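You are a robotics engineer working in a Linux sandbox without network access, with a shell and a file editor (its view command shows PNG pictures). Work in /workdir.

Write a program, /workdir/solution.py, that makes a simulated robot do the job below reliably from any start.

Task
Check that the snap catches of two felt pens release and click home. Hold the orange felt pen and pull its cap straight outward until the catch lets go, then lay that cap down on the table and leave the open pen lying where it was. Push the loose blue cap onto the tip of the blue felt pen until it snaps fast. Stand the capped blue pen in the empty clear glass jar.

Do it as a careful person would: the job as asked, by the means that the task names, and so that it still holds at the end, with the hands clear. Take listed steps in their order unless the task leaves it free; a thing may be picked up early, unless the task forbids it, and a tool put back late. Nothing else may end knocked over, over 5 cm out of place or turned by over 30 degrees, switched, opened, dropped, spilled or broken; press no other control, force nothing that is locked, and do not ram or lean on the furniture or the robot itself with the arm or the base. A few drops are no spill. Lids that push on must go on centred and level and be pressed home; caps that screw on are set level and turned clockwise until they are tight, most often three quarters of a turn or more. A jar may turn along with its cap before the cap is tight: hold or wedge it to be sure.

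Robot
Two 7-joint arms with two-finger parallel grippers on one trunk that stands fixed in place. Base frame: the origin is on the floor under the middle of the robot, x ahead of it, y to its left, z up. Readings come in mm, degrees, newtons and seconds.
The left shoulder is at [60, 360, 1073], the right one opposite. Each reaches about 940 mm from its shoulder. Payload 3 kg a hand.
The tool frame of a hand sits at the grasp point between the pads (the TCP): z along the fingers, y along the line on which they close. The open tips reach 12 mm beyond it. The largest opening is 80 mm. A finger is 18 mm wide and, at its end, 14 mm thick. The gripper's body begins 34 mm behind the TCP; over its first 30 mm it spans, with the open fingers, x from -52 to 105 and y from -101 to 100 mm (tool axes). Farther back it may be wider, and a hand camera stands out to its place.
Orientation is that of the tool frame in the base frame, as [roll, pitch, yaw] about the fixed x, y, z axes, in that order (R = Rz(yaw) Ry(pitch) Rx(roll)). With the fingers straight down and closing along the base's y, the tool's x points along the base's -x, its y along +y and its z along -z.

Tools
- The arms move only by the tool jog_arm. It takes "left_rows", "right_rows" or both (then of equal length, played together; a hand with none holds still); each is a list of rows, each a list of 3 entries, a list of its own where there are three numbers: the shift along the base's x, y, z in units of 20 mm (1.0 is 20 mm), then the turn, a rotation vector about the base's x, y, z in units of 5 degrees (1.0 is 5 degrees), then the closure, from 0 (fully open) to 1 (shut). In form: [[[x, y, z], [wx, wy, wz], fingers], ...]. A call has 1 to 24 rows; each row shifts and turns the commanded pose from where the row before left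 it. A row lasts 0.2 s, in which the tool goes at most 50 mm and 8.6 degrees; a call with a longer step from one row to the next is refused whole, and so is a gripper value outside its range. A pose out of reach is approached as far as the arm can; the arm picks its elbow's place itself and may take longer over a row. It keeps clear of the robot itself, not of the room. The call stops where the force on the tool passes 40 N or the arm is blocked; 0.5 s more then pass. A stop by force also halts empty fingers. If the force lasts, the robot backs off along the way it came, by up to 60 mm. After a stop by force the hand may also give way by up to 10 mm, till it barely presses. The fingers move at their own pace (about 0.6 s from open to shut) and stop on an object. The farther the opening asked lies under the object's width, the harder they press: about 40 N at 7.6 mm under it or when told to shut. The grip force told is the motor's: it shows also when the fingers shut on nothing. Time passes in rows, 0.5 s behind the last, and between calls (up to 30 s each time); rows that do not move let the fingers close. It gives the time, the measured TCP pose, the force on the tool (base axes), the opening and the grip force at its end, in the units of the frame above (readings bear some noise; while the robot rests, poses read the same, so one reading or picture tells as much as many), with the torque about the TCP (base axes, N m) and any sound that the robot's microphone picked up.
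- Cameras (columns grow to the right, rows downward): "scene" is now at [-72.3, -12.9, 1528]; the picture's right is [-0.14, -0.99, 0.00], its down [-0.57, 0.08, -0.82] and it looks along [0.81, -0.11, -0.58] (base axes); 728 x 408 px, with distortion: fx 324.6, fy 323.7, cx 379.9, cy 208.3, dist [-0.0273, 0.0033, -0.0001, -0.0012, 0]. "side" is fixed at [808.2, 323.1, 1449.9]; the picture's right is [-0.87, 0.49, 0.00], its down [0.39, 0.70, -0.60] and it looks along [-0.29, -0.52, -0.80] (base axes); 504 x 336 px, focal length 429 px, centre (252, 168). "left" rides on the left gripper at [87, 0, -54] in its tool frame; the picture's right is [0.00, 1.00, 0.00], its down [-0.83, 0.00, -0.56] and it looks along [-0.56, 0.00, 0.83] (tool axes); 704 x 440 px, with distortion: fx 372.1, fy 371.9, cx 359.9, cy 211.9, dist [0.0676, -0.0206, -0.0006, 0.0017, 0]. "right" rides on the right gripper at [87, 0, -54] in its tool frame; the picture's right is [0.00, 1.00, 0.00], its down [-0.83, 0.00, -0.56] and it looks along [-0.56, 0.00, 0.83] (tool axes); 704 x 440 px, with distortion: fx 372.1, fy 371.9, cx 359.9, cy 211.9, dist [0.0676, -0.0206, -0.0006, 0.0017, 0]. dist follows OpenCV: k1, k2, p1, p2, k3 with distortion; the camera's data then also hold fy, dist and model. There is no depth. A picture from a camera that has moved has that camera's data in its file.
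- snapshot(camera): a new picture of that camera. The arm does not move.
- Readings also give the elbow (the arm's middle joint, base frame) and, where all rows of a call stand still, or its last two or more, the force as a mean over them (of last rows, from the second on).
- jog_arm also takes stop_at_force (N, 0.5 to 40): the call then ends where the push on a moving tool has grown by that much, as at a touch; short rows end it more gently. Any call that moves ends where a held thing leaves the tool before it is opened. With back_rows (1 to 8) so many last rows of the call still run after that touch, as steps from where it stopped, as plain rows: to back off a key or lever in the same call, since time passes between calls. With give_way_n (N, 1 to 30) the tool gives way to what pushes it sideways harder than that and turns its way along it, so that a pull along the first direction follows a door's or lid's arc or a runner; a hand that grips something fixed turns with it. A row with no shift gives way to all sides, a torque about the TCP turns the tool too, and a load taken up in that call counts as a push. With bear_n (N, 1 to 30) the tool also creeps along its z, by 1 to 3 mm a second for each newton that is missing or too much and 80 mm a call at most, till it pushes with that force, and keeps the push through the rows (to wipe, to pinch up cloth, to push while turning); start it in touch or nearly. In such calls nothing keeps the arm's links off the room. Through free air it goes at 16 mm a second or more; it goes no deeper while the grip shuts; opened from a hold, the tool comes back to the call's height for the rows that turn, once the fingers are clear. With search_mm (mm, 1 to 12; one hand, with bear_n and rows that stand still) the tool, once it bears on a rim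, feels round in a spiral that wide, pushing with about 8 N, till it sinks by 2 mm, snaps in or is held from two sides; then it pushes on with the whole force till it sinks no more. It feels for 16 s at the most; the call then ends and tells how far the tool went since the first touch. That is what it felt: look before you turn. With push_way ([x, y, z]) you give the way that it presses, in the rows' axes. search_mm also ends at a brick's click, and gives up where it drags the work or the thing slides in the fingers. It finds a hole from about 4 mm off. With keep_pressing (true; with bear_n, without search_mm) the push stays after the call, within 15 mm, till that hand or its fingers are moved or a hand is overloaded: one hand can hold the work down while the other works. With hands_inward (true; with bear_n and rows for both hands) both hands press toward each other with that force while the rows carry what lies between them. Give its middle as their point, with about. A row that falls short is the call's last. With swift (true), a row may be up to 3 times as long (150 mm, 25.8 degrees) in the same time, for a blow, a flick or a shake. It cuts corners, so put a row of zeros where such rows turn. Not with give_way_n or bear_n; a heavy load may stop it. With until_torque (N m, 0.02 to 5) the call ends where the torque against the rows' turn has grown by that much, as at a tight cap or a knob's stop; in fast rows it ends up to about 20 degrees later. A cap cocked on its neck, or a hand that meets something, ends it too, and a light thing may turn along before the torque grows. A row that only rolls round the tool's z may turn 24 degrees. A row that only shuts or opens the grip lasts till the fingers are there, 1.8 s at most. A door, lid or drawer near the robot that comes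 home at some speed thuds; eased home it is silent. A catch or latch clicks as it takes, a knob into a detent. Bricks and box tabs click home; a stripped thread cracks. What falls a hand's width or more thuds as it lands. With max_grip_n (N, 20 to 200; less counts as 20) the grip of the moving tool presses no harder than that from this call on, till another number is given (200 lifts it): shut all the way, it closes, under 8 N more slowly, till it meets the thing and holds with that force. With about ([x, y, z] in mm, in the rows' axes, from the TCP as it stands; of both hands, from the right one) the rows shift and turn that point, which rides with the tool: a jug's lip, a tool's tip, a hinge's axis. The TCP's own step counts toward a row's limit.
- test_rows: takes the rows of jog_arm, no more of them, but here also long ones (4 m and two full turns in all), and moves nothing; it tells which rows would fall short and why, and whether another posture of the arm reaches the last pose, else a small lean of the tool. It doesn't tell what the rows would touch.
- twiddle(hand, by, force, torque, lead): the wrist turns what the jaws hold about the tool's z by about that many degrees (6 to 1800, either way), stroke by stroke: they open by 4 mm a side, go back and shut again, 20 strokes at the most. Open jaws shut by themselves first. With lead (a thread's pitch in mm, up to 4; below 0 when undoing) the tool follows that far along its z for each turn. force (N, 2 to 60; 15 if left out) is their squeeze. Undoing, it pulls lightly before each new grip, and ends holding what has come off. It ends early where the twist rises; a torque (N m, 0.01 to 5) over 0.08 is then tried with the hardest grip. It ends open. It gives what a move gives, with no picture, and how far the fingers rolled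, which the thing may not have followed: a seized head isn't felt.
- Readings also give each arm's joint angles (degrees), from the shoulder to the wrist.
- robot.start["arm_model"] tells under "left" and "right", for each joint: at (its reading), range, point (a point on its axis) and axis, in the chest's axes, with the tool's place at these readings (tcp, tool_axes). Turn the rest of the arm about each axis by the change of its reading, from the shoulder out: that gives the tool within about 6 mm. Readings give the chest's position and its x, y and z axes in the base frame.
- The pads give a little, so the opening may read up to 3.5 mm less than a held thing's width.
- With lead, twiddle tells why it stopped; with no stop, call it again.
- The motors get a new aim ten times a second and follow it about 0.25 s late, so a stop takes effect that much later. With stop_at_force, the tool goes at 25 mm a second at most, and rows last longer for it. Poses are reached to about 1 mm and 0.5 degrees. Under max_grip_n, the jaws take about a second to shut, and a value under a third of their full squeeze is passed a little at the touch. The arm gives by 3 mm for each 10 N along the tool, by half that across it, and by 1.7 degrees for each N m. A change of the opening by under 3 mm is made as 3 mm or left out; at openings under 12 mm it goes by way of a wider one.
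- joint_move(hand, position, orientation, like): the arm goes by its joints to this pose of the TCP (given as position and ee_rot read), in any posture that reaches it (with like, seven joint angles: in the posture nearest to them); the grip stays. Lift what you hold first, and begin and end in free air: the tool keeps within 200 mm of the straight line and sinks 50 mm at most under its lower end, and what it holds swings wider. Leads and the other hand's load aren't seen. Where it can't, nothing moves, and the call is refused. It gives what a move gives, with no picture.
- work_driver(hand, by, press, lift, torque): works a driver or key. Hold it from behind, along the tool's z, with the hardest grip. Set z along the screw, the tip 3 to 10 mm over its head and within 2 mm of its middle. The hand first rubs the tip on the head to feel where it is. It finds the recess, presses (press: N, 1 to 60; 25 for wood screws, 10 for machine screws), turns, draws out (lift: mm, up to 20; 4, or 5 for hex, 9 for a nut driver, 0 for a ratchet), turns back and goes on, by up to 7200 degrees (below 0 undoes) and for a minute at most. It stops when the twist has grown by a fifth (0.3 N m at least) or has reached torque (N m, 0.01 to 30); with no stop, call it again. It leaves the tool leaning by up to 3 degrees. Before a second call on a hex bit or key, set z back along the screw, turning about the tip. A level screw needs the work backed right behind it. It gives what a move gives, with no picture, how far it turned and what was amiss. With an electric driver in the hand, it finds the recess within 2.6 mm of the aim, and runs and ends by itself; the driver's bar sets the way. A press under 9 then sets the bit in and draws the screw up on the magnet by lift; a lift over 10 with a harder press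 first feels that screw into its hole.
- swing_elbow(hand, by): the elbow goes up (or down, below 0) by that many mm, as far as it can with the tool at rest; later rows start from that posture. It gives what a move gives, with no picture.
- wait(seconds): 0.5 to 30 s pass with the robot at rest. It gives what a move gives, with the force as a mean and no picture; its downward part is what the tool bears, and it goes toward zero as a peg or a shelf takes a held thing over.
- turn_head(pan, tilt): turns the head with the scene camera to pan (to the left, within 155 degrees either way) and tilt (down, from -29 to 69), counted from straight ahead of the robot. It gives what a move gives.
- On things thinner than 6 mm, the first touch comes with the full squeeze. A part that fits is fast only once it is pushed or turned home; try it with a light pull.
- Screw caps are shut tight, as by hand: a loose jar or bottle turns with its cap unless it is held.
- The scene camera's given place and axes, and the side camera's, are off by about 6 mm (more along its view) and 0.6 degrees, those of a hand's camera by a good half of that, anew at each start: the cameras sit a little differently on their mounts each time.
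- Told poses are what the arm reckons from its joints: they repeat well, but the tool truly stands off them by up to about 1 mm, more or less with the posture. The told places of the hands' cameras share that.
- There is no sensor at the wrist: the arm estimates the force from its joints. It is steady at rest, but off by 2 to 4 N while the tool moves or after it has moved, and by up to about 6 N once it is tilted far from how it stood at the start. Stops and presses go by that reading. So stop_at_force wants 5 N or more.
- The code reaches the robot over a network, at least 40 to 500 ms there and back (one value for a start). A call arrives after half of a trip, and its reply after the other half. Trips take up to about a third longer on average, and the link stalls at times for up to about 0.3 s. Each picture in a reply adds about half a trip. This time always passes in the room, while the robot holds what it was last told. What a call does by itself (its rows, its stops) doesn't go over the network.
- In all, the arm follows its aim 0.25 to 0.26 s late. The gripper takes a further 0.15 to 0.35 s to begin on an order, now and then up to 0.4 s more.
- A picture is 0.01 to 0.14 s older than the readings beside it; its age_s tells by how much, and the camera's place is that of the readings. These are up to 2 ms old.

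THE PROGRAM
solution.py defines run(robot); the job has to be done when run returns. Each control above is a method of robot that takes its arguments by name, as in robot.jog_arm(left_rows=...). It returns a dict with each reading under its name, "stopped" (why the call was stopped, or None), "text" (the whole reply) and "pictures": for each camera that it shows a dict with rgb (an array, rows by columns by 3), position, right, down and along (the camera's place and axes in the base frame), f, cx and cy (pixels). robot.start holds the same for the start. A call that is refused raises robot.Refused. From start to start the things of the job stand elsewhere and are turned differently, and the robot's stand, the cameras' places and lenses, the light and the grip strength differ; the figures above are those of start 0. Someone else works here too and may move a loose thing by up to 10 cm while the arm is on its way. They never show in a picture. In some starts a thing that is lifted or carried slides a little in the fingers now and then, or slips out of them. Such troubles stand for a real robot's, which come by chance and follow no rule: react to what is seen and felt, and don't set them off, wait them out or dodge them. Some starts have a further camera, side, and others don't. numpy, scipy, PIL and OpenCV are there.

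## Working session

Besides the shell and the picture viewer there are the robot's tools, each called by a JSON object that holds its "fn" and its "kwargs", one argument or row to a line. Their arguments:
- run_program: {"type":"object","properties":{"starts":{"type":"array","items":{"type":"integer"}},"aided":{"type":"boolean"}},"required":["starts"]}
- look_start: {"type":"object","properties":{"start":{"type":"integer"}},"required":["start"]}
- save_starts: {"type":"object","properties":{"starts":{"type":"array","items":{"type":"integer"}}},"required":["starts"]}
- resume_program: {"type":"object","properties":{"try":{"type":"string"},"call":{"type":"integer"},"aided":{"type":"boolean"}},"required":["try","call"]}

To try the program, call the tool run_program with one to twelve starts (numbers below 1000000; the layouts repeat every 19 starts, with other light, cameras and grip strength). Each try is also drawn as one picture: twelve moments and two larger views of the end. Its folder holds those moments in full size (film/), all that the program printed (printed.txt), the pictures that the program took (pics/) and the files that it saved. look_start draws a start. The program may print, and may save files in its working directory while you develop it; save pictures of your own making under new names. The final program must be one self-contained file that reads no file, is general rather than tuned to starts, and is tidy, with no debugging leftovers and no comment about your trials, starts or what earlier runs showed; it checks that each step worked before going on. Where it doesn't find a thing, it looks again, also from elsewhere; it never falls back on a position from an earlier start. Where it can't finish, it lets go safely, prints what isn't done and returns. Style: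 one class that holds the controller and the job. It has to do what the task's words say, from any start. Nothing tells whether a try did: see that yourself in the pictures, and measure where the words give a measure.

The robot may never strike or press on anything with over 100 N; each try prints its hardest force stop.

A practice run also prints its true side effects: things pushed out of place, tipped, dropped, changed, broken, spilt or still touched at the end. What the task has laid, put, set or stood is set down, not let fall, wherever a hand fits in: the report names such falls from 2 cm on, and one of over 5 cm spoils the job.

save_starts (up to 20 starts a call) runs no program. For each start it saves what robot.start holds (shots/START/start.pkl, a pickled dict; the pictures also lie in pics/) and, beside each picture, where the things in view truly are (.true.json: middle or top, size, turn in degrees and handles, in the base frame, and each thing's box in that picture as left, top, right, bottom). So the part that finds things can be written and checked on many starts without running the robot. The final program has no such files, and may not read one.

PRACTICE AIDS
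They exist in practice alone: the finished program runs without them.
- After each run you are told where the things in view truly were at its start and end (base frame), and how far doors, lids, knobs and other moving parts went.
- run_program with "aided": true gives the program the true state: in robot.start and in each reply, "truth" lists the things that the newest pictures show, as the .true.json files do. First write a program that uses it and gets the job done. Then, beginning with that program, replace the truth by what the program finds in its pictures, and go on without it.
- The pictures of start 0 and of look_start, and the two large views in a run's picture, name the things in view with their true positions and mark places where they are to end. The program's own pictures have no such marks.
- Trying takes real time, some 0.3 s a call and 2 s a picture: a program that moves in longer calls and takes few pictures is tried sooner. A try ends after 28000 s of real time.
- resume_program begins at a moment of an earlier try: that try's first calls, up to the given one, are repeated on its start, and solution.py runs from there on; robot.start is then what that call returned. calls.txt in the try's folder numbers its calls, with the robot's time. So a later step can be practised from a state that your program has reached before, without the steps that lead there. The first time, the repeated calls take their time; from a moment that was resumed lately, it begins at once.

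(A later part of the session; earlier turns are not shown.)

```bash
cd /workdir && sed -n 1,420p solution.py
```

```text
"""Uncap the orange felt pen, cap the blue one and stand it in the glass jar.

Lengths are in mm, angles in degrees, forces in N. A pose is a 4 x 4 matrix. The frame of a
pen or cap lies where the cap's mouth meets the barrel, with z toward the tip and the cap's
closed end. The jar's frame lies on the table under its middle. A step that fails raises
RuntimeError; the job then frees the hands, looks again and goes on from what it finds.
"""
import contextlib
import itertools
from collections import defaultdict
from functools import partial
from types import SimpleNamespace

import cv2
import numpy as np
from scipy.ndimage import map_coordinates, minimum_filter
from scipy.spatial.transform import Rotation

UP = np.array([0.0, 0.0, 1.0])
NOTHING = np.empty((0, 4))  # no spheres
FINGERS_DOWN = np.diag([-1.0, 1.0, -1.0])
HANDS = ("left", "right")
OTHER = {"left": "right", "right": "left"}
SIDE = {"left": 1.0, "right": -1.0}

# The arm: the wrist's offsets from the TCP and its greatest usable distance from the shoulder.
WRIST_BACK, WRIST_OFFSET, WRIST_REACH = 207.0, 88.0, 705.0
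# The pose of a hand's camera in the tool frame.
MOUNT = np.array([[0.0, -0.8271, -0.5621, 86.6],
                  [1.0, 0.0, 0.0, 0.0],
                  [0.0, -0.5621, 0.8271, -53.0],
                  [0.0, 0.0, 0.0, 1.0]])

# The hand as boxes (low corner, high corner) in the tool frame; a finger's y counts from its pad.
CAMERA_BOX = ((72, -17, -86), (106, 17, -48))
BODY_BOXES = (((-19, -102, -64), (19, 102, -34)), ((-27, -102, -100), (27, 102, -64)),
              ((-53, -17, -80), (-19, 17, -41)), ((19, -6, -100), (72, 6, -70)),
              ((-62, -62, -250), (62, 62, -102)))
FINGER_BOXES = (((-10.5, 8, -34), (10.5, 27, -6)), ((-8.5, 0, -6), (8.5, 14.5, 12)))
# Light-to-dark edges of a finger: from, to, the way to the dark side, number of samples.
FINGER_EDGES = (((8.8, 9.35, -4.5), (8.8, 9.35, 6), (0, -1, 0), 6),
                ((7, 8.55, -6), (-8, 8.55, -6), (0, -1, 0), 6),
                ((8.8, 14.25, -4.5), (8.8, 14.25, 6), (0, 1, 0), 3),
                ((8.8, 11.5, 9.05), (8.8, 12.8, 9.05), (0, 0, 1), 2),
                ((8.8, 7, -6.1), (8.8, 1, -6.1), (0, 0, 1), 4))
READY_OPENING = 38.0

# Stretches of each shape along its axis: from, to, radius at both ends, whether it is coloured.
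BARREL = ((-95.5, -88, 5.7, 7, False), (-88, -74, 7, 7, False), (-74, -62.5, 7, 7, True),
          (-62.5, 0, 7, 7, False))
TIP = ((0, 9, 5.9, 5.9, True), (9, 21.5, 5.9, 2.6, True), (21.5, 32, 2.6, 1, True))
CAP = ((0, 39, 7.9, 7.9, True),)
SHAPES = {"open": BARREL + TIP, "capped": BARREL + CAP, "cap": CAP}
# Places on the axis at which a shape's colours are compared with their surroundings.
PROBES = {"open": (-88, -80, -68, -56, -42, -26, -7, 5, 12),
          "capped": (-88, -80, -68, -56, -42, -26, -7, 7, 19, 31),
          "cap": (6, 15, 24, 33)}
PEN_END, TIP_END, CAP_LENGTH = -95.5, 32.0, 39.0
JAR_OUTER, JAR_INNER, JAR_HEIGHT, JAR_FLOOR = 36.0, 32.0, 85.0, 4.0

# Ways to hold a thing: places on its axis, the best of them, leans and the best lean.
# Lean 0 takes it from the side, lean 90 end-on from the cap's closed end.
HOLDS = {"barrel": (range(-82, -11, 7), -44, range(-30, 31, 10), 0),
         "side": ((15, 19, 23, 27), 21, range(-20, 31, 10), 0),
         "side, mouth in view": ((19, 23, 27), 23, range(-20, 21, 10), 5),
         "end": ((28,), 28, range(40, 91, 10), 90)}
HOPELESS = 30.0
# Ways round things: back along the fingers, up over the higher end, out to the hand's own side.
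DETOURS = ((0, None, 0), (0, 0, 0), (60, None, 0), (0, 60, 0), (60, 60, 0), (0, 0, 120), (60, 60, 120),
           (0, 140, 0), (120, 140, 0), (120, 140, 200))
WIDE, NARROW = 0.2, 0.02  # berths that a hand gives to things on its way
INLAND = 25.0  # loads are held this far beyond the pens' line, away from the table's near edge
TOUCH, PRESS_LIMIT = 7.0, 33.0
ATTEMPTS = 20

# Where the hands look from: ahead of the middle of the work, to their side, up, and tipped back.
VANTAGES = ((-110, 130, 260, 0), (-70, -60, 280, 0), (0, 200, 300, 0), (-150, 280, 300, 20),
            (-120, -170, 300, 15), (-40, 330, 340, 10), (-260, 100, 300, 20))
THINGS = (("jar", "white", "jar"), ("orange pen", "orange", "capped"), ("blue pen", "blue", "open"),
          ("orange cap", "orange", "cap"), ("blue cap", "blue", "cap"))  # name, colour, shape
TONES = {"blue": 0, "orange": 1, "white": 2}
TABLE_HEIGHTS = (600.0, 880.0)
HOLLOW = 0.14  # a cap's mouth differs from its rim by more than this share of the rim's brightness
GRID = 4  # pixels between the rays of a picture's coarse grid


def unit(vectors):
    return vectors / np.maximum(np.linalg.norm(vectors, axis=-1, keepdims=True), 1e-9)


def across(vectors, axes):
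    """The part of each vector that is square to its unit axis."""
    return vectors - np.sum(vectors * axes, axis=-1, keepdims=True) * axes


def turn(axis, degrees):
    """Rotation matrices about one axis, shaped like the angles."""
    vectors = np.multiply.outer(np.asarray(degrees, float), np.asarray(axis, float))
    matrices = Rotation.from_rotvec(vectors.reshape(-1, 3), degrees=True).as_matrix()
    return matrices.reshape(vectors.shape + (3,))


def swing(start, end):
    """The smallest rotation that takes one unit vector to another."""
    normal = np.cross(start, end)
    return turn(unit(normal), np.degrees(np.arctan2(np.linalg.norm(normal), start @ end)))


def pose_of(rotation=np.eye(3), position=(0.0, 0.0, 0.0)):
    poses = np.zeros(np.broadcast_shapes(np.shape(rotation)[:-2], np.shape(position)[:-1]) + (4, 4))
    poses[..., :3, :3], poses[..., :3, 3], poses[..., 3, 3] = rotation, position, 1.0
    return poses


def shifted(poses, shift):
    return pose_of(poses[..., :3, :3], poses[..., :3, 3] + shift)


def along(distance):
    """The pose that lies so far along z."""
    return pose_of(position=np.multiply.outer(distance, UP))


def carry(poses, points):
    """Points of a frame, as seen from the frame that the poses are given in."""
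    return np.atleast_2d(points) @ np.swapaxes(poses[..., :3, :3], -1, -2) + poses[..., None, :3, 3]


def lying(position, heading):
    """The pose of a thing whose axis lies level, with x down."""
    return pose_of(turn(UP, heading) @ turn((0, 1, 0), 90), position)


def reversed_cap(pose):
    """The pose of a lying cap with its ends swapped."""
    return pose @ along(CAP_LENGTH) @ pose_of(turn((1, 0, 0), 180))


def end_on(hold):
    """Whether a tool pose in a thing's frame points at the thing's end rather than at its side."""
    return hold[2, 2] < -0.57


def combinations(*values):
    return np.array(list(itertools.product(*values)), float).T


def outward(limit, step):
    """Evenly spaced values around zero, the smallest first."""
    return sorted(range(-limit, limit + 1, step), key=abs)


def leg(start, end):
    """The shift and the rotation vector that lead from one pose to another."""
    rotation = Rotation.from_matrix(end[:3, :3] @ start[:3, :3].T)
    return np.concatenate([end[:3, 3] - start[:3, 3], rotation.as_rotvec(degrees=True)])


def blend(start, end, long_way):
    """Poses from one to another: z swings the short way while the tool rolls about it."""
    tilt = Rotation.from_matrix(swing(start[:3, 2], end[:3, 2])).as_rotvec(degrees=True)
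    rest = (turn(tilt, 1.0) @ start[:3, :3]).T @ end[:3, :3]
    roll = np.degrees(np.arctan2(rest[1, 0], rest[0, 0]))
    roll -= np.copysign(360, roll) * long_way
    shares = np.linspace(0, 1, int(max(abs(roll), np.linalg.norm(tilt)) / 39) + 2)
    return pose_of(turn(tilt, shares) @ start[:3, :3] @ turn(UP, roll * shares),
                   start[:3, 3] + np.outer(shares, end[:3, 3] - start[:3, 3]))


def follow(pose, legs):
    """Closely spaced poses along legs."""
    poses = [pose]
    for shift, twist in np.reshape(legs, (-1, 2, 3)):
        count = int(max(np.linalg.norm(shift) / 12, np.linalg.norm(twist) / 5)) + 1
        shares = np.linspace(0, 1, count + 1)[1:]
        poses.extend(pose_of(turn(twist, shares) @ poses[-1][:3, :3],
                             poses[-1][:3, 3] + np.outer(shares, shift)))
    return np.array(poses)


def sphere_gap(poses, boxes, spheres):
    """The least gap between boxes that ride on each pose and fixed spheres."""
    local, gaps = carry(np.linalg.inv(poses), spheres[:, :3]), np.inf
    for low, high in boxes:
        outside = np.maximum(np.maximum(low - local, local - high), 0)
        distances = np.linalg.norm(outside, axis=-1) - spheres[:, 3]
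        gaps = np.minimum(gaps, distances.min(axis=-1, initial=np.inf))
    return gaps


def box_gap(poses, boxes, fixed):
    """A lower bound of the gap between boxes that ride on each pose and fixed boxes."""
    own = np.swapaxes(poses[..., :3, :3], -1, -2)
    crossed = unit(np.cross(np.eye(3)[:, None], own[..., None, :, :])).reshape(own.shape[:-2] + (9, 3))
    axes = np.concatenate([np.broadcast_to(np.eye(3), own.shape), own, crossed], axis=-2)
    axes = np.swapaxes(axes, -1, -2)
    centres = carry(poses, boxes.mean(axis=1)) @ axes
    extents = (boxes[:, 1] - boxes[:, 0]) / 2 @ np.abs(own @ axes)
    gaps = np.inf
    for low, high in fixed:
        apart = np.abs(centres - ((high + low) / 2 @ axes)[..., None, :]) - extents
        apart -= ((high - low) / 2 @ np.abs(axes))[..., None, :]
        gaps = np.minimum(gaps, apart.max(axis=-1).min(axis=-1))
    return gaps


class PenJob:
    """Controller for the two arms and the job that they do."""

    def __init__(self, robot):
        self.robot = robot
        self.pose, self.reading, self.sounds = {}, None, ""
        self.note(robot.start)
        chest = pose_of(np.transpose(robot.start["chest axes"]), robot.start["chest position"])
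        self.shoulder = {hand: carry(chest, robot.start["arm_model"][hand]["point"][1])[0]
                         for hand in HANDS}
        self.closure = {hand: max(0.0, 1 - self.opening(hand) / 80) for hand in HANDS}
        self.stuck, self.dead_ends = None, defaultdict(list)
        self.mount = dict.fromkeys(HANDS, MOUNT)
        self.load = dict.fromkeys(HANDS)
        self.random = np.random.default_rng(0)
        self.table = min(self.pose[hand][2, 3] for hand in HANDS) - 150
        self.middle = self.home = None
        self.views = []
        self.things = {name: SimpleNamespace(name=name, colour=colour, shape=shape, pose=None,
                                             hold=None, found=False, placed=False)
                       for name, colour, shape in THINGS}

    # ------------------------------------------------------------------ what is known

    def note(self, reading):
        self.reading = reading
        self.sounds += str(reading.get("heard") or "")
        for hand in HANDS:
            rotation = Rotation.from_euler("xyz", reading[f"{hand}_ee_rot"], degrees=True)
            self.pose[hand] = pose_of(rotation.as_matrix(), reading[f"{hand}_position"])

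    def opening(self, hand):
        return self.reading[f"{hand}_opening"]

    def felt(self, hand):
        """The force that the other hand puts on this one, from both arms' readings."""
        return np.subtract(self.reading[f"{hand}_contact_force"],
                           self.reading[f"{OTHER[hand]}_contact_force"]) / 2

    def holder(self, thing):
        return next((hand for hand in HANDS if self.load[hand] is thing), None)

    def held_pose(self, hand):
        return self.pose[hand] @ np.linalg.inv(self.load[hand].hold)

    def unite(self, pen, cap, keeper):
        """Takes note that a cap is on its pen; the hand on one of the two, the keeper, has both."""
        hand = self.holder(keeper) or self.holder(pen) or self.holder(cap)
        if hand:
            pen.hold = self.load[hand].hold
        pen.shape, self.load = "capped", {each: pen if each == hand else None for each in HANDS}

    def resting(self):
        """The things that are neither in a hand nor part of a capped pen."""
        return [thing for thing in self.things.values() if not self.holder(thing)
                and (thing.shape != "cap" or self.things[f"{thing.colour} pen"].shape == "open")]

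    @staticmethod
    def boxes(opening):
        """The hand's boxes: the camera first, the two fingertips last."""
        fingers = [np.sort((np.array(box) + (0, opening / 2, 0)) * (1, side, 1), axis=0)
                   for box in FINGER_BOXES for side in (1, -1)]
        return np.array([CAMERA_BOX, *BODY_BOXES, *fingers], float)

    def spheres(self, thing, pose):
        """A thing as spheres: x, y, z and radius."""
        if thing.shape == "jar":
            ring = turn(UP, np.arange(0, 360, 10))[..., 0] * (JAR_OUTER - 2)
            points = np.vstack([ring + height * UP for height in (8, 33, 58, JAR_HEIGHT - 2)])
            return np.column_stack([carry(pose, points), np.full(len(points), 2.5)])
        stretches = SHAPES[thing.shape]
        places = np.arange(stretches[0][0] + 5, stretches[-1][1] - 2, 6.0)
        return np.column_stack([carry(pose, np.outer(places, UP)), self.radius(thing.shape, places)[0]])

    def obstacles(self):
        return np.vstack([NOTHING] + [self.spheres(thing, thing.pose)
                                      for thing in self.resting() if thing.found])

    def cargo(self, hand):
        """The spheres of what a hand holds, in its tool frame; None stands for any empty hand."""
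        thing = self.load.get(hand)
        return self.spheres(thing, np.linalg.inv(thing.hold)) if thing else NOTHING

    # ------------------------------------------------------------------ pictures

    def view_of(self, hand, picture):
        """A hand camera's picture, with its corrected pose, its tones and what the hands hide."""
        axes = np.column_stack([picture["right"], picture["down"], picture["along"]])
        told = pose_of(Rotation.from_matrix(axes).as_matrix(), picture["position"])
        self.pose[hand] = told @ np.linalg.inv(MOUNT)
        rgb = cv2.GaussianBlur(np.asarray(picture["rgb"], np.float32), (0, 0), 0.8)
        red, _, blue = np.moveaxis(rgb, -1, 0)
        view = SimpleNamespace(
            pose=self.pose[hand] @ self.mount[hand], size=np.array(rgb.shape[1::-1]),
            focus=np.array([picture["f"], picture.get("fy", picture["f"])]),
            centre=np.array([picture["cx"], picture["cy"]]),
            dist=np.asarray(picture.get("dist", np.zeros(5)), float),
            tones=np.stack([blue - 1.3 * red, red - blue, rgb.min(axis=2)]), level=blue + red + 25.0)
        view.eye = view.pose[:3, 3]
        pixels = np.stack(np.meshgrid(*(np.arange(0, n, GRID) for n in view.size)), axis=-1)
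        flat = ((pixels - view.centre) / view.focus).reshape(-1, 1, 2)
        flat = cv2.undistortPoints(flat, np.eye(3), view.dist).reshape(pixels.shape)
        view.rays = unit(np.dstack([flat, np.ones(flat.shape[:2])])) @ view.pose[:3, :3].T
        view.free = np.full(flat.shape[:2], np.inf)
        for each in HANDS:
            to_tool = np.linalg.inv(self.pose[each])
            eye, rays = carry(to_tool, view.eye)[0], view.rays @ to_tool[:3, :3].T + 1e-9
            for low, high in self.boxes(self.opening(each))[int(each == hand):]:
                first, second = (low - eye) / rays, (high - eye) / rays
                enter = np.minimum(first, second).max(axis=-1)
                hit = (enter > 0) & (enter < np.maximum(first, second).min(axis=-1))
                view.free[hit] = np.minimum(view.free[hit], enter[hit])
            for sphere in self.cargo(each):  # a load hides only what lies well behind it
                depth = rays @ (sphere[:3] - eye)
                hit = (depth > 0) & (np.sum((sphere[:3] - eye) ** 2) - depth ** 2 < sphere[3] ** 2)
                view.free[hit] = np.minimum(view.free[hit], depth[hit] + 45)
        view.free = minimum_filter(view.free, 3)
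        return view

    def look(self, hand):
        return self.view_of(hand, self.robot.snapshot(camera=hand)["pictures"][hand])

    @staticmethod
    def project(view, points):
        local = (points - view.pose[:3, 3]) @ view.pose[:3, :3]
        depth = np.maximum(local[..., 2], 0.01)
        x, y = np.clip(local[..., 0] / depth, -3, 3), np.clip(local[..., 1] / depth, -3, 3)
        k1, k2, p1, p2, k3 = view.dist
        square = np.minimum(x * x + y * y, 2.5)
        gain = 1 + square * (k1 + square * (k2 + square * k3))
        return view.centre + view.focus * np.stack(
            [x * gain + 2 * p1 * x * y + p2 * (square + 2 * x * x),
             y * gain + p1 * (square + 2 * y * y) + 2 * p2 * x * y], axis=-1)

    def locate(self, view, points):
        """The rows and columns of points, and whether they are in plain sight."""
        pixels = np.rint(self.project(view, points)).astype(int)
        inside = np.all((pixels >= 2) & (pixels < view.size - 2), axis=-1)
        columns, rows = np.moveaxis(np.clip(pixels, 0, view.size - 1), -1, 0)
        distance = np.linalg.norm(points - view.eye, axis=-1)
        return rows, columns, inside & (distance < view.free[rows // GRID, columns // GRID] + 2)

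    @staticmethod
    def on_plane(view, height, mask=True):
        """Where the chosen rays of a picture's grid meet a level plane."""
        rays = view.rays[mask & (view.rays[..., 2] < -0.35)]
        return view.eye + rays * (height - view.eye[2]) / rays[:, 2:]

    # ------------------------------------------------------------------ fitting models to pictures

    @staticmethod
    def radius(shape, places):
        """A shape's radius at places along its axis, and whether it is coloured there."""
        table = np.array(SHAPES[shape], float)
        index = np.minimum(np.searchsorted(table[:, 1], places), len(table) - 1)
        start, end, first, last, coloured = table[index].T
        return first + (last - first) * (places - start) / (end - start), coloured > 0

    def outline(self, thing, eye):
        """Edge samples of a thing in its own frame: points, tangents, outward ways and tones."""
        marks = []

        def ring(place, radius, angles, outward, tone):
            radial = turn(UP, np.degrees(np.arctan2(eye[1], eye[0])) + np.array(angles))[..., 0]
            marks.extend((place * UP + radius * way, np.cross(UP, way), outward(way), tone)
                         for way in radial)

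        if thing.shape == "jar":
            ring(JAR_HEIGHT, JAR_OUTER, range(0, 360, 12), lambda way: way, TONES["white"])
            ring(JAR_HEIGHT, JAR_INNER, range(0, 360, 12), lambda way: -way, TONES["white"])
            return [np.array(column) for column in zip(*marks)]
        stretches = SHAPES[thing.shape]
        tones = [TONES[thing.colour if stretch[4] else "white"] for stretch in stretches]
        distance = np.hypot(eye[0], eye[1])
        for (start, end, first, last, _), tone in zip(stretches, tones):
            count = max(2, int((end - start) / 6))
            for share in (np.arange(count) + 0.5) / count:
                radius = first + share * (last - first)
                graze = np.degrees(np.arccos(min(radius / distance, 0.7)))
                ring(start + share * (end - start), radius, (-graze, graze), lambda way: way, tone)
        near = np.linspace(-40, 40, 7)
        for before, after in zip(stretches, stretches[1:]):
            if before[4] != after[4]:
                ring(after[0], after[2] if eye[2] > after[0] else before[3], near,
                     lambda way: UP if before[4] else -UP, TONES[thing.colour])
        for place, radius, sign, tone in ((stretches[0][0], stretches[0][2], -1, tones[0]),
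                                          (stretches[-1][1], stretches[-1][3], 1, tones[-1])):
            if radius > 2:
                facing = sign * (eye[2] - place) > 0
                ring(place, radius, 1.5 * near + 180 * facing, lambda way: way + sign * UP, tone)
        if stretches is CAP and self.holder(thing) and end_on(thing.hold) and eye[2] > CAP_LENGTH + 15:
            ring(CAP_LENGTH, CAP[0][3], near, lambda way: UP, tones[0])  # the closed end's near rim
        return [np.array(column) for column in zip(*marks)]

    def edges(self, view, pose, marks, reach):
        """Searches across each sample for its edge: pixels, normals, offsets and weights."""
        points, tangents, outwards, tones = marks
        pixels = self.project(view, carry(pose, points))
        normals = unit(self.project(view, carry(pose, points + 0.01 * tangents)) - pixels)
        normals = normals[:, ::-1] * (1, -1)
        ways = self.project(view, carry(pose, points + 0.1 * outwards)) - pixels
        normals *= np.where(np.sum(normals * ways, axis=1) < 0, -1, 1)[:, None]
        steps = np.arange(-reach - 1.5, reach + 1.6, 0.5)
        line = pixels[:, None] + steps[:, None] * normals[:, None]
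        layers = np.broadcast_to(tones[:, None], line.shape[:2])
        profile = map_coordinates(view.tones, [layers, line[..., 1], line[..., 0]], order=1,
                                  mode="nearest")
        drop, steps = profile[:, :-4] - profile[:, 4:], steps[2:-2]
        best = np.argmax((drop * (1 - 0.4 * (steps / reach) ** 2))[:, 1:-1], axis=1) + 1
        before, peak, after = (drop[np.arange(len(best)), best + k] for k in (-1, 0, 1))
        fraction = np.clip(0.5 * (before - after) / np.minimum(before - 2 * peak + after, -1e-6), -1, 1)
        return pixels, normals, steps[best] + 0.5 * fraction, np.clip((peak - 4) / 14, 0, 1)

    def fit(self, views, marks_from, pose, spread, reach=4.0, pivot=0.0):
```

```bash
cd /workdir && sed -n 420,900p solution.py
```

```text
    def fit(self, views, marks_from, pose, spread, reach=4.0, pivot=0.0):
        """Moves a pose till its model's edges lie on those in the pictures.

        spread: how far it may go along its x, y and z, and turn about its x and y through the
        pivot on its axis. Returns the pose and the share of visible samples that met an edge.
        """
        def moved(change):
            rotation = Rotation.from_rotvec([change[3], change[4], 0], degrees=True).as_matrix()
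            return pose @ along(pivot) @ pose_of(rotation, change[:3]) @ along(-pivot)

        change, prior = np.zeros(5), np.diag(4.0 / np.square(spread))
        for share in (1.0, 0.7, 0.4, 0.2, 0.0):
            now, parts = moved(change), []
            for view in views:
                marks, seen = marks_from(view, now)
                scale = view.focus[0] / np.linalg.norm(now[:3, 3] - view.eye)
                width = 2.5 + share * reach * scale
                pixels, normals, offsets, weights = self.edges(view, now, marks, width)
                slopes = np.column_stack([
                    np.sum((self.project(view, carry(moved(change + step), marks[0])) - pixels)
                           * normals, axis=1) / 0.05 for step in 0.05 * np.eye(5)])
                parts.append(np.column_stack([slopes, offsets, weights,
                                              np.full(len(seen), 0.3 * width)])[seen])
            rows = np.vstack(parts)
            if len(rows) < 8:
                return pose, 0.0
            slopes, (offsets, weights, tolerance), step = rows[:, :5], rows[:, 5:].T, np.zeros(5)
            for _ in range(6):
                trust = weights / (1 + ((offsets - slopes @ step) / tolerance) ** 2)
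                step = np.linalg.solve(slopes.T @ (slopes * trust[:, None]) + prior,
                                       slopes.T @ (trust * offsets) - prior @ change)
            change += step
        met = (np.abs(offsets - slopes @ step) < 1.6) & (weights > 0.3)
        return moved(change), met.sum() / max(len(met), 18)

    def refine(self, views, thing, pose, spread, reach=4.0, pivot=0.0):
        def marks_from(view, now):
            marks = self.outline(thing, carry(np.linalg.inv(now), view.eye)[0])
            return marks, self.locate(view, carry(now, marks[0]))[2]

        return self.fit(views, marks_from, pose, spread, reach, pivot)

    def calibrate(self, hand, view):
        """Finds where the camera sits on the hand from the edges of the fingers in its picture."""
        half = np.array([0, self.opening(hand) / 2, 0])
        samples = [((point + half) * mirror, np.subtract(end, start) * mirror, dark * mirror,
                    TONES["white"])
                   for mirror in np.array([(1, 1, 1), (1, -1, 1)])
                   for start, end, dark, count in FINGER_EDGES
                   for point in np.linspace(start, end, count)]
        marks = [np.array(column) for column in zip(*samples)]
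        tool = view.pose @ np.linalg.inv(MOUNT)
        normals = self.edges(view, tool, marks, 1.0)[1]
        steps = np.arange(-12, 12.1, 0.7)
        shifts = combinations(steps, steps, steps[::2]).T @ view.pose[:3, :3].T
        pixels = self.project(view, carry(tool, marks[0]) + shifts[:, None])
        shade = np.log(view.tones[TONES["white"]] + 15)
        light, dark = (map_coordinates(shade, (pixels + side * normals).T[::-1], order=0,
                                       mode="nearest") for side in (-2.5, 2.5))
        tool = shifted(tool, shifts[np.argmax(np.tanh((light - dark) / 0.4).mean(axis=0))])
        tool, support = self.fit([view], lambda *_: (marks, np.ones(len(samples), bool)), tool,
                                 (5, 5, 5, 0.01, 0.01), reach=0.5)
        if support > 0.6:
            self.mount[hand] = np.linalg.inv(tool) @ view.pose
        return support > 0.6

    def likeness(self, view, thing, poses):
        """How well a thing at each pose explains the picture (0 to 1), and the share in sight."""
        if thing.shape == "jar":
            ring = turn(UP, np.arange(0, 360, 12))[..., 0]
            middle = (JAR_OUTER + JAR_INNER) / 2
            found = [self.locate(view, carry(poses, JAR_HEIGHT * UP + radius * ring))
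                     for radius in (middle, middle - 6, middle + 6)]
            rim, inner, outer = (view.tones[TONES["white"], rows, columns]
                                 for rows, columns, _ in found)
            scores = np.clip((rim - np.maximum(inner, outer)) / 25, 0, 1)
            seen = found[0][2] & found[2][2]
            seen &= unit(view.eye - carry(poses, JAR_HEIGHT * UP))[..., 2] > 0.42
            return (scores * seen).sum(axis=-1) / np.maximum(seen.sum(axis=-1), 1), seen.mean(axis=-1)
        places = np.array(PROBES[thing.shape], float)
        radii, coloured = self.radius(thing.shape, places)
        colour = TONES[thing.colour]
        tones, radii = np.where(coloured, colour, TONES["white"]), radii[:, None]
        axes, points = poses[..., None, :3, 2], carry(poses, np.outer(places, UP))
        sight = unit(view.eye - points)
        sideways = unit(np.cross(axes, sight))
        toward = across(sight, axes)  # a cap may be seen end-on, where only its middle is safe to probe
        tops = points + radii * (toward if thing.shape == "cap" else unit(toward))
        lines = [self.locate(view, tops + share * radii * sideways) for share in (0, -0.5, 0.5)]
        shares = [view.tones[colour, rows, columns] / view.level[rows, columns]
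                  for rows, columns, _ in lines]
        purities = np.clip((np.array(shares) - 0.08) / 0.15, 0, 1)
        purity = np.where(coloured, np.max(purities, axis=0), purities[0])  # a glint may pale one line
        inside, seen = view.tones[(tones, *lines[0][:2])], lines[0][2]
        flanks = [view.tones[(tones, *self.locate(view, points + sign * (radii + 4.5) * sideways)[:2])]
                  for sign in (1, -1)]
        scores = np.clip((inside - np.maximum(*flanks)) / 25, 0, 1)
        scores *= np.where(coloured, purity, 1 - purity)
        scores = (scores * seen).sum(axis=-1) / np.maximum(seen.sum(axis=-1), 1)
        stretches = SHAPES[thing.shape]
        for index, end in ((0, stretches[0][0]), (-1, stretches[-1][1])):
            way = unit(across(axes[..., 0, :] * np.sign(end - places[index]), sight[..., index, :]))
            beyond = carry(poses, end * UP)[..., 0, :] + way * (radii[index] + 4.5)
            end_rows, end_columns, end_seen = self.locate(view, beyond)
            drop = inside[..., index] - view.tones[tones[index], end_rows, end_columns]
            scores *= np.where(end_seen & seen[..., index], np.clip(0.6 + drop / 60, 0.6, 1), 1)
        painted = np.where(seen & coloured, 0.5 + 0.5 * purity, 1).min(axis=-1)
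        return scores * painted, seen.mean(axis=-1)

    # ------------------------------------------------------------------ finding things

    def guesses(self, view, thing, table):
        """Poses on a table of that height at which the picture might show the thing."""
        if thing.shape == "jar":
            return pose_of(position=self.on_plane(view, table + JAR_HEIGHT) - JAR_HEIGHT * UP)
        paint = view.tones[TONES[thing.colour], ::GRID, ::GRID]
        seeds = ((paint > 0.18 * view.level[::GRID, ::GRID])
                 & (paint > minimum_filter(paint, 9) + 30))
        if thing.shape != "cap":
            white = view.tones[TONES["white"], ::GRID, ::GRID]
            seeds &= -minimum_filter(-white, 7) > white + 25
            points = self.on_plane(view, table + 14, seeds) - 7 * UP
            return (lying(points[:, None], np.arange(0, 360, 5)) @ along(68.0)).reshape(-1, 4, 4)
        points = self.on_plane(view, table + 8, seeds)
        flat = lying(points[:, None], np.arange(0, 180, 15)).reshape(-1, 4, 4)
        upright = pose_of(position=self.on_plane(view, table + CAP_LENGTH / 2, seeds))
        return np.concatenate([flat, upright]) @ along(-CAP_LENGTH / 2)

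    def settle(self, views, thing, pose, slack, reach=4.0):
        """Refines the pose of a thing that rests on the table; slack is the play in height."""
        if abs(pose[2, 2]) > 0.5:
            return self.refine(views, thing, pose, (8, 8, slack, 0.01, 0.01), reach)
        middle = CAP_LENGTH / 2 if thing.shape == "cap" else -30.0
        return self.refine(views, thing, pose, (slack, 8, 8, 10, 0.01), reach, middle)

    def rating(self, views, thing, pose, floor=0.4):
        """How well the pictures bear out a pose (0 to 1), allowing for each camera's own error."""
        total = weight = 0.0
        for view in views:
            if self.likeness(view, thing, pose)[1] > 0.3:
                play = 0.012 * np.linalg.norm(pose[:3, 3] - view.eye)
                own, support = self.refine([view], thing, pose, (play, play, play, 1, 1), play)
                score, seen = self.likeness(view, thing, own)
                total, weight = total + score * support * seen ** 2, weight + seen ** 2
        return total / max(weight, floor)

    def detect(self, views, thing, tables, slack):
        """The best supported pose of a thing in the pictures, with its score."""
        found = []
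        for view, table in itertools.product(views, tables):
            poses = self.guesses(view, thing, table) if view.eye[2] > table + 130 else []
            if not len(poses):
                continue
            scores, seen = self.likeness(view, thing, poses)
            scores = scores * np.minimum(1, seen / 0.8) ** 2 - self.doubts(thing, poses)
            for _ in range(6):
                if scores.max() > 0.3:
                    pose = poses[np.argmax(scores)]
                    shown = sum(np.prod(self.likeness(other, thing, pose)) for other in views)
                    found.append((scores.max() + 0.3 * shown, view, pose))
                    scores[(np.linalg.norm(poses[:, :3, 3] - pose[:3, 3], axis=1) < 20)
                           & (np.abs(poses[:, :3, 2] @ pose[:3, 2]) > 0.5)] = 0
        best = 0.0, None
        for _, view, pose in sorted(found, key=lambda entry: -entry[0])[:8]:
            pose, _ = self.settle([view], thing, pose, slack)
            score = self.rating(views, thing, pose) - self.doubts(thing, pose[None])[0]
            if score > best[0]:
                best = score, pose
        return best

    def doubts(self, thing, poses):
        """What speaks against each pose: lying far from where expected or, for a cap, on a pen."""
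        doubts = np.zeros(len(poses))
        expected = self.middle if thing.pose is None else thing.pose[:3, 3]
        if expected is not None:
            distances = np.linalg.norm(poses[:, :2, 3] - expected[:2], axis=1)
            doubts += (np.maximum(distances - 150, 0) / 400) ** 2
        pen = self.things.get(f"{thing.colour} pen")
        if thing.shape == "cap" and pen.found and not self.holder(pen):
            offsets = carry(poses, CAP_LENGTH / 2 * UP) - self.spheres(pen, pen.pose)[:, :3]
            doubts += np.linalg.norm(offsets, axis=-1).min(axis=1) < 12
        return doubts

    def stands_in_jar(self, views, pen):
        """Whether the pictures show a pen's cap above the jar's rim, upright or leaning."""
        disc = combinations(outward(24, 3), outward(24, 3), [0]).T
        disc = disc[np.linalg.norm(disc, axis=1) < JAR_INNER - 6]
        feet = disc[np.all(disc % 12 == 0, axis=1)][:, None] + JAR_FLOOR * UP
        axes = unit(disc + JAR_HEIGHT * UP - feet)
        normals = np.cross(UP, axes + 1e-6)
        tilts = unit(normals) * np.arccos(np.minimum(axes[..., 2:], 1))
        rotations = Rotation.from_rotvec(tilts.reshape(-1, 3)).as_matrix()
        poses = self.things["jar"].pose @ pose_of(rotations, (feet - PEN_END * axes).reshape(-1, 3))
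        cap = self.things[f"{pen.colour} cap"]
        scores = sum(np.prod(self.likeness(view, cap, poses), axis=0) for view in views)
        for pose in poses[np.argsort(-scores)[:60:10]]:
            pose, _ = self.refine(views, cap, pose, (4, 4, 4, 6, 6))
            if self.rating(views, cap, pose) > 0.5:
                pen.pose = pose
                return True
        return False

    def is_hollow(self, view, end):
        """Whether the end of a cap that faces the camera is its mouth; the closed end is evenly lit."""
        rings = np.multiply.outer((6.9, 4.5, 3.0, 1.5), turn(UP, np.arange(0, 360, 15))[..., 0])
        levels = view.level[self.locate(view, carry(end, rings))[:2]]
        rim = np.median(levels[0])
        return np.abs(levels[1:] - rim).mean() > HOLLOW * rim

    # ------------------------------------------------------------------ judging poses

    def wrist(self, hand, poses):
        """The wrist's distance from the shoulder, its bend, and its roll from the range's middle."""
        x, z = poses[..., :3, 0], poses[..., :3, 2]
        arm = poses[..., :3, 3] - WRIST_BACK * z - self.shoulder[hand]
        arm = arm - WRIST_OFFSET * unit(across(arm, z))
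        forearm = unit(unit(arm) - 0.25 * UP)
        zero = -across(forearm, z)
        roll = np.arctan2(np.sum(np.cross(zero, x) * z, axis=-1), np.sum(zero * x, axis=-1))
        return (np.linalg.norm(arm, axis=-1),
                np.degrees(np.arccos(np.clip(np.sum(forearm * z, axis=-1), -1, 1))),
                (225 - SIDE[hand] * np.degrees(roll)) % 360 - 180)

    def strain(self, hand, poses):
        """How awkward each pose is for the arm; infinite where it is out of reach."""
        distance, bend, roll = self.wrist(hand, poses)
        lean = np.degrees(np.arccos(np.clip(-poses[..., 2, 2], -1, 1)))
        wrist = carry(poses, -WRIST_BACK * UP)[..., 0, :]
        ahead, crossing = wrist[..., 0] - self.shoulder[hand][0], -SIDE[hand] * wrist[..., 1]
        excess = ((distance - 640) / 45, (distance - 685) / 8, (330 - distance) / 50,
                  (np.abs(roll) - 90) / 35, (40 - bend) / 15, lean / 45, (lean - 55) / 12,
                  (crossing + 40) / 100, (220 - ahead) / 45)
        cost = sum(np.maximum(each, 0) ** 2 for each in excess)
        return np.where((distance < WRIST_REACH) & (np.abs(roll) < 155) & (ahead > 120), cost, np.inf)

    def apart(self, hand, relative, opening):
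        """The gap between the hands and their loads, for this hand's poses in the other's frame."""
        other = OTHER[hand]
        own, theirs = self.boxes(opening), self.boxes(self.opening(other))
        parts = slice(-4 if self.load[hand] and self.load[other] else None)  # loads may be joined
        return np.minimum.reduce([box_gap(relative, own, theirs),
                                  sphere_gap(relative, own[parts], self.cargo(other)),
                                  sphere_gap(np.linalg.inv(relative), theirs[parts], self.cargo(hand))])

    def room(self, hand, poses, opening=READY_OPENING, extra=NOTHING):
        """The gap that a hand and its load leave to the table's things and the hand to the table."""
        boxes, cargo = self.boxes(opening), self.cargo(hand)
        obstacles = np.vstack([extra, self.obstacles()])
        tilt = poses[..., None, 2, :3]
        lowest = np.minimum(tilt * boxes[:, 0], tilt * boxes[:, 1]).sum(axis=-1)
        lowest[..., -4:] += 12  # the fingers are meant to come down to the table
        gaps = np.minimum(lowest.min(axis=-1) + poses[..., 2, 3] - self.table,
                          sphere_gap(poses, boxes, obstacles))
        for sphere in cargo[::2]:
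            distances = np.linalg.norm(carry(poses, sphere[:3]) - obstacles[:, :3], axis=-1)
            distances -= obstacles[:, 3] + sphere[3]
            gaps = np.minimum(gaps, distances.min(axis=-1, initial=np.inf))
        return gaps

    def clearance(self, hand, poses, opening=READY_OPENING):
        """The gap of a hand and its load to the table, its things and the other hand where it is."""
        other, cargo = self.pose[OTHER[hand]], self.cargo(OTHER[hand])
        cargo[:, :3] = carry(other, cargo[:, :3])
        lowest = carry(poses, self.cargo(hand)[:, :3])[..., 2].min(axis=-1, initial=np.inf)
        return np.minimum.reduce([self.room(hand, poses, opening, cargo), lowest - 10 - self.table,
                                  self.apart(hand, np.linalg.inv(other) @ poses, opening)])

    @staticmethod
    def tightness(gaps):
        """The cost of passing something so closely."""
        costs = (np.maximum(22 - gaps, 0) / 8) ** 2 + np.maximum(7 - gaps, 0) ** 2
        return np.where(gaps > 2, costs, np.inf)

    def path_costs(self, hand, paths, gauge=None):
        """The cost of short paths of poses by the arm's strain and by the gaps that a gauge finds."""
        gauge = gauge or partial(self.room, hand)
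        costs = self.strain(hand, paths).max(axis=-1)
        usable = np.isfinite(costs)
        costs[usable] += self.tightness(gauge(paths[usable]).min(axis=-1))
        return costs

    # ------------------------------------------------------------------ moving

    def row(self, hand, step):
        return [(step[:3] / 20).tolist(), (step[3:] / 5).tolist(), self.closure[hand]]

    def command(self, control, **arguments):
        try:
            return control(**arguments)
        except self.robot.Refused as refusal:
            raise RuntimeError(f"a call was refused: {refusal}") from refusal

    def play(self, hand, rows, **options):
        """Runs some rows; returns why they were stopped, if they were."""
        self.note(self.command(self.robot.jog_arm, **{f"{hand}_rows": rows}, **options))
        self.check_loads()
        return self.reading["stopped"]

    def drive(self, hand, legs, pace=40.0, **options):
        """Moves a hand along legs, pace mm to a row. Returns whether an expected touch ended it."""
        rows = []
        for before, step in zip(legs[:1] + legs, legs):
            if rows and unit(before) @ unit(step) < 0.8:
                rows.append(self.row(hand, np.zeros(6)))
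            count = int(max(np.linalg.norm(step[:3]) / pace, np.linalg.norm(step[3:]) / 8)) + 1
            rows += [self.row(hand, step / count)] * count
        for first in range(0, len(rows), 24):
            if self.play(hand, rows[first:first + 24], **options):
                if "stop_at_force" not in options:
                    raise RuntimeError(f"the {hand} arm stopped: {self.reading['stopped']}")
                return True
        return False

    def check_loads(self):
        for hand, thing in self.load.items():
            if thing and not 9 < self.opening(hand) < 20:
                thing.pose, thing.found, self.load[hand] = self.held_pose(hand), False, None
                raise RuntimeError(f"the {thing.name} slipped out of the {hand} hand")

    def move(self, hand, pose, **options):
        return self.drive(hand, [leg(self.pose[hand], pose)], **options)

    def shift(self, hand, shift, **options):
        return self.drive(hand, [np.concatenate([shift, np.zeros(3)])], **options)

    def set_fingers(self, hand, opening):
        closure = 1 - opening / 80
        if closure != self.closure[hand]:
            self.closure[hand] = closure
            if self.play(hand, [self.row(hand, np.zeros(6))]):  # a jolt halts the fingers halfway
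                self.drive(hand, [np.zeros(6)])

    def reachable(self, hand, legs):
        reply = self.command(self.robot.test_rows, **{f"{hand}_rows": [self.row(hand, step)
                                                                       for step in legs]})
        return "every row is in reach" in reply["text"]

    def is_clear(self, hand, legs, berth):
        """Whether a way keeps off everything and leaves the wrist within its range of roll.

        berth: by how much the gap has to widen for each mm from the way's ends.
        """
        poses = follow(self.pose[hand], legs)
        if np.abs(np.diff(self.wrist(hand, poses)[2])).max() > 150:
            return False
        gaps = self.clearance(hand, poses, self.opening(hand))
        ends = [gaps[end] - 2 + berth * np.linalg.norm(poses[:, :3, 3] - poses[end, :3, 3], axis=1)
                for end in (0, -1)]
        return gaps[-1] > -2 and np.all(gaps >= np.minimum(np.minimum(*ends), 20))

    def ways(self, hand, goal):
        """Lists of legs to a pose: the straight one, then ever wider ones, turning either way round."""
        start = self.pose[hand]
        for back, rise, out in DETOURS:
            ends = [start @ along(-back), goal @ along(-back)]
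            top = max(end[2, 3] for end in ends) + (rise or 0)
            high = [shifted(end, (0, SIDE[hand] * out, 0 if rise is None else top - end[2, 3]))
                    for end in ends]
            for long_way in (False, True):
                stops = [start, ends[0], *blend(*high, long_way), ends[1], goal]
                legs = [leg(*pair) for pair in zip(stops, stops[1:])]
                yield [step for step in legs if np.abs(step).max() > 0.1] or legs[:1]

    def route(self, hand, path, berth):
        """Legs to a path's first pose, from where the arm can follow the rest of it; else None."""
        rest = [leg(*pair) for pair in zip(path, path[1:])]
        clear = (legs for legs in self.ways(hand, path[0]) if self.is_clear(hand, legs, berth))
        for legs in itertools.islice(clear, 3):
            if self.reachable(hand, legs + rest):
                return legs
        return None

    def travel(self, hand, paths, costs, purpose):
        """Takes a hand to the start of the cheapest path that it can follow; returns its index."""
        for berth, pace in ((WIDE, 25 if self.load[hand] else 40), (NARROW, 8)):
            untried = np.where(costs < costs.min() + 20, costs, np.inf)
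            for _ in range(10):
                best = int(np.argmin(untried))
                if not np.isfinite(untried[best]):
                    break
                legs = self.route(hand, paths[best], berth)
                if legs is not None:
                    self.drive(hand, legs, pace)
                    return best
                alike = np.abs(paths[:, 0, :3, :3] - paths[best, 0, :3, :3]).max(axis=(1, 2)) < 0.3
                untried += 3 * alike
                untried[best] = np.inf
        self.stuck = hand
        self.dead_ends[purpose].append(hand)
        raise RuntimeError(f"the {hand} hand found no way {purpose}")

    def go_near(self, hand, position, tip=0.0):
        """Takes a hand, fingers down or tipped back, to a free place at or near a position."""
        back, out, up, yaw = combinations((0, 60, 120, 200, -60, -120), (0, 70), (0, 60, 130),
                                          (0, -30, 30))
        poses = pose_of(turn(UP, yaw) @ turn((0, 1, 0), tip) @ FINGERS_DOWN,
                        position + np.column_stack([-back, SIDE[hand] * out, up]))
        costs = self.path_costs(hand, poses[:, None], partial(self.clearance, hand))
        costs += (np.abs(back) + out + up + np.abs(yaw)) / 25
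        self.travel(hand, poses[:, None], costs, "to a free place")
        self.raise_elbow(hand)

    def raise_elbow(self, hand):
        """Brings an elbow that has wandered sideways back up."""
        arm = unit(carry(self.pose[hand], -WRIST_BACK * UP)[0] - self.shoulder[hand])
        elbow = across(self.reading[f"{hand}_elbow"] - self.shoulder[hand], arm)
        if unit(elbow) @ unit(across(UP, arm)) < 0.8:
            self.note(self.command(self.robot.swing_elbow, hand=hand, by=250))
            self.check_loads()

    def make_way(self, hand, tool):
        """Moves a hand aside unless it is well clear of a pose at which the other one is to work."""
        side, middle = SIDE[hand], self.middle
        edge = (side * (carry(tool, np.outer((0, -WRIST_BACK), UP)) - middle)[:, 1]).max()
        out = min(edge + 290, 400 if self.load[hand] else 520)
        if side * (self.pose[hand][1, 3] - middle[1]) > out - 40 and self.pose[hand][2, 2] < -0.7:
            return
        place = middle + ((INLAND, side * out, 70) if self.load[hand] else (0, side * out, 180))
        try:
            self.go_near(hand, place)
        except RuntimeError:
            if self.stuck != hand:
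                raise
            self.go_near(OTHER[hand], middle + (0, -side * 200, 180))  # it may be what bars the way
            self.go_near(hand, place)
            self.stuck = None

    def disentangle(self, hand):
        """Takes both hands toward where they began; then one arm takes up its first posture."""
        start = self.robot.start
        perches = {each: np.maximum(start[f"{each}_position"], (0, -np.inf, self.table + 280))
                   for each in HANDS}
        for axis, each in itertools.product((2, 1, 2, 0, 1), (OTHER[hand], hand)):
            step = np.eye(6)[axis] * (perches[each] - self.pose[each][:3, 3])[axis]
            for legs in ([step], [step / 2], [step / 4]):
                if (abs(legs[0][axis]) > 10 and self.is_clear(each, legs, NARROW)
                        and self.reachable(each, legs)):
                    self.drive(each, legs, pace=15)
                    break
        if self.pose[hand][2, 3] > self.table + 200:
            self.note(self.command(self.robot.joint_move, hand=hand, position=perches[hand].tolist(),
                                   orientation=start[f"{hand}_ee_rot"],
                                   like=start[f"{hand}_joint angles"]))
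            self.check_loads()

    # ------------------------------------------------------------------ keeping track of things

    def find_table(self):
        """Sweeps the hands over their reach till a pen shows; its size tells the table's height."""
        height = max(self.pose[hand][2, 3] for hand in HANDS) + 40
        for stop in (None, (430, 170, 25), (620, 170, 10), (430, 430, 25), (620, 430, 10)):
            views = []
            for hand in HANDS:
                if stop:
                    self.go_near(hand, np.array([stop[0], SIDE[hand] * stop[1], height]), stop[2])
                self.calibrate(hand, self.look(hand))
                views.append(self.look(hand))
            for pen in (self.things["orange pen"], self.things["blue pen"]):
                score, pose = self.detect(views, pen, np.arange(*TABLE_HEIGHTS, 22.0), 30)
                if score > 0.75:
                    self.table = pose[2, 3] - 7
                    self.middle = carry(pose, -32 * UP)[0] - 7 * UP
                    self.middle[1] -= np.clip(self.middle[1], -150, 150)
                    return
        raise RuntimeError("no felt pen is in sight")

    def survey(self, things):
        """Finds things on the table with the empty hands' cameras, from as many places as it takes."""
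        hands = [hand for hand in HANDS if not self.load[hand]]
        if not hands:
            return
        if len(hands) == 1:
            self.make_way(OTHER[hands[0]], pose_of(position=self.middle))
        for thing in things:
            thing.found = thing.found and thing.shape == "jar"  # the jar stays in the arms' way
        self.views, laid = [], [thing for thing in self.resting() if thing.found and thing.placed]
        for number, (ahead, out, up, tip) in enumerate(VANTAGES):
            if out < 0 and len(hands) > 1:
                continue
            for hand in sorted(hands, key=lambda each: SIDE[each] * self.pose[each][1, 3]):
                offset = np.array([ahead, SIDE[hand] * out, up]) + self.random.uniform(-15, 15, 3)
```

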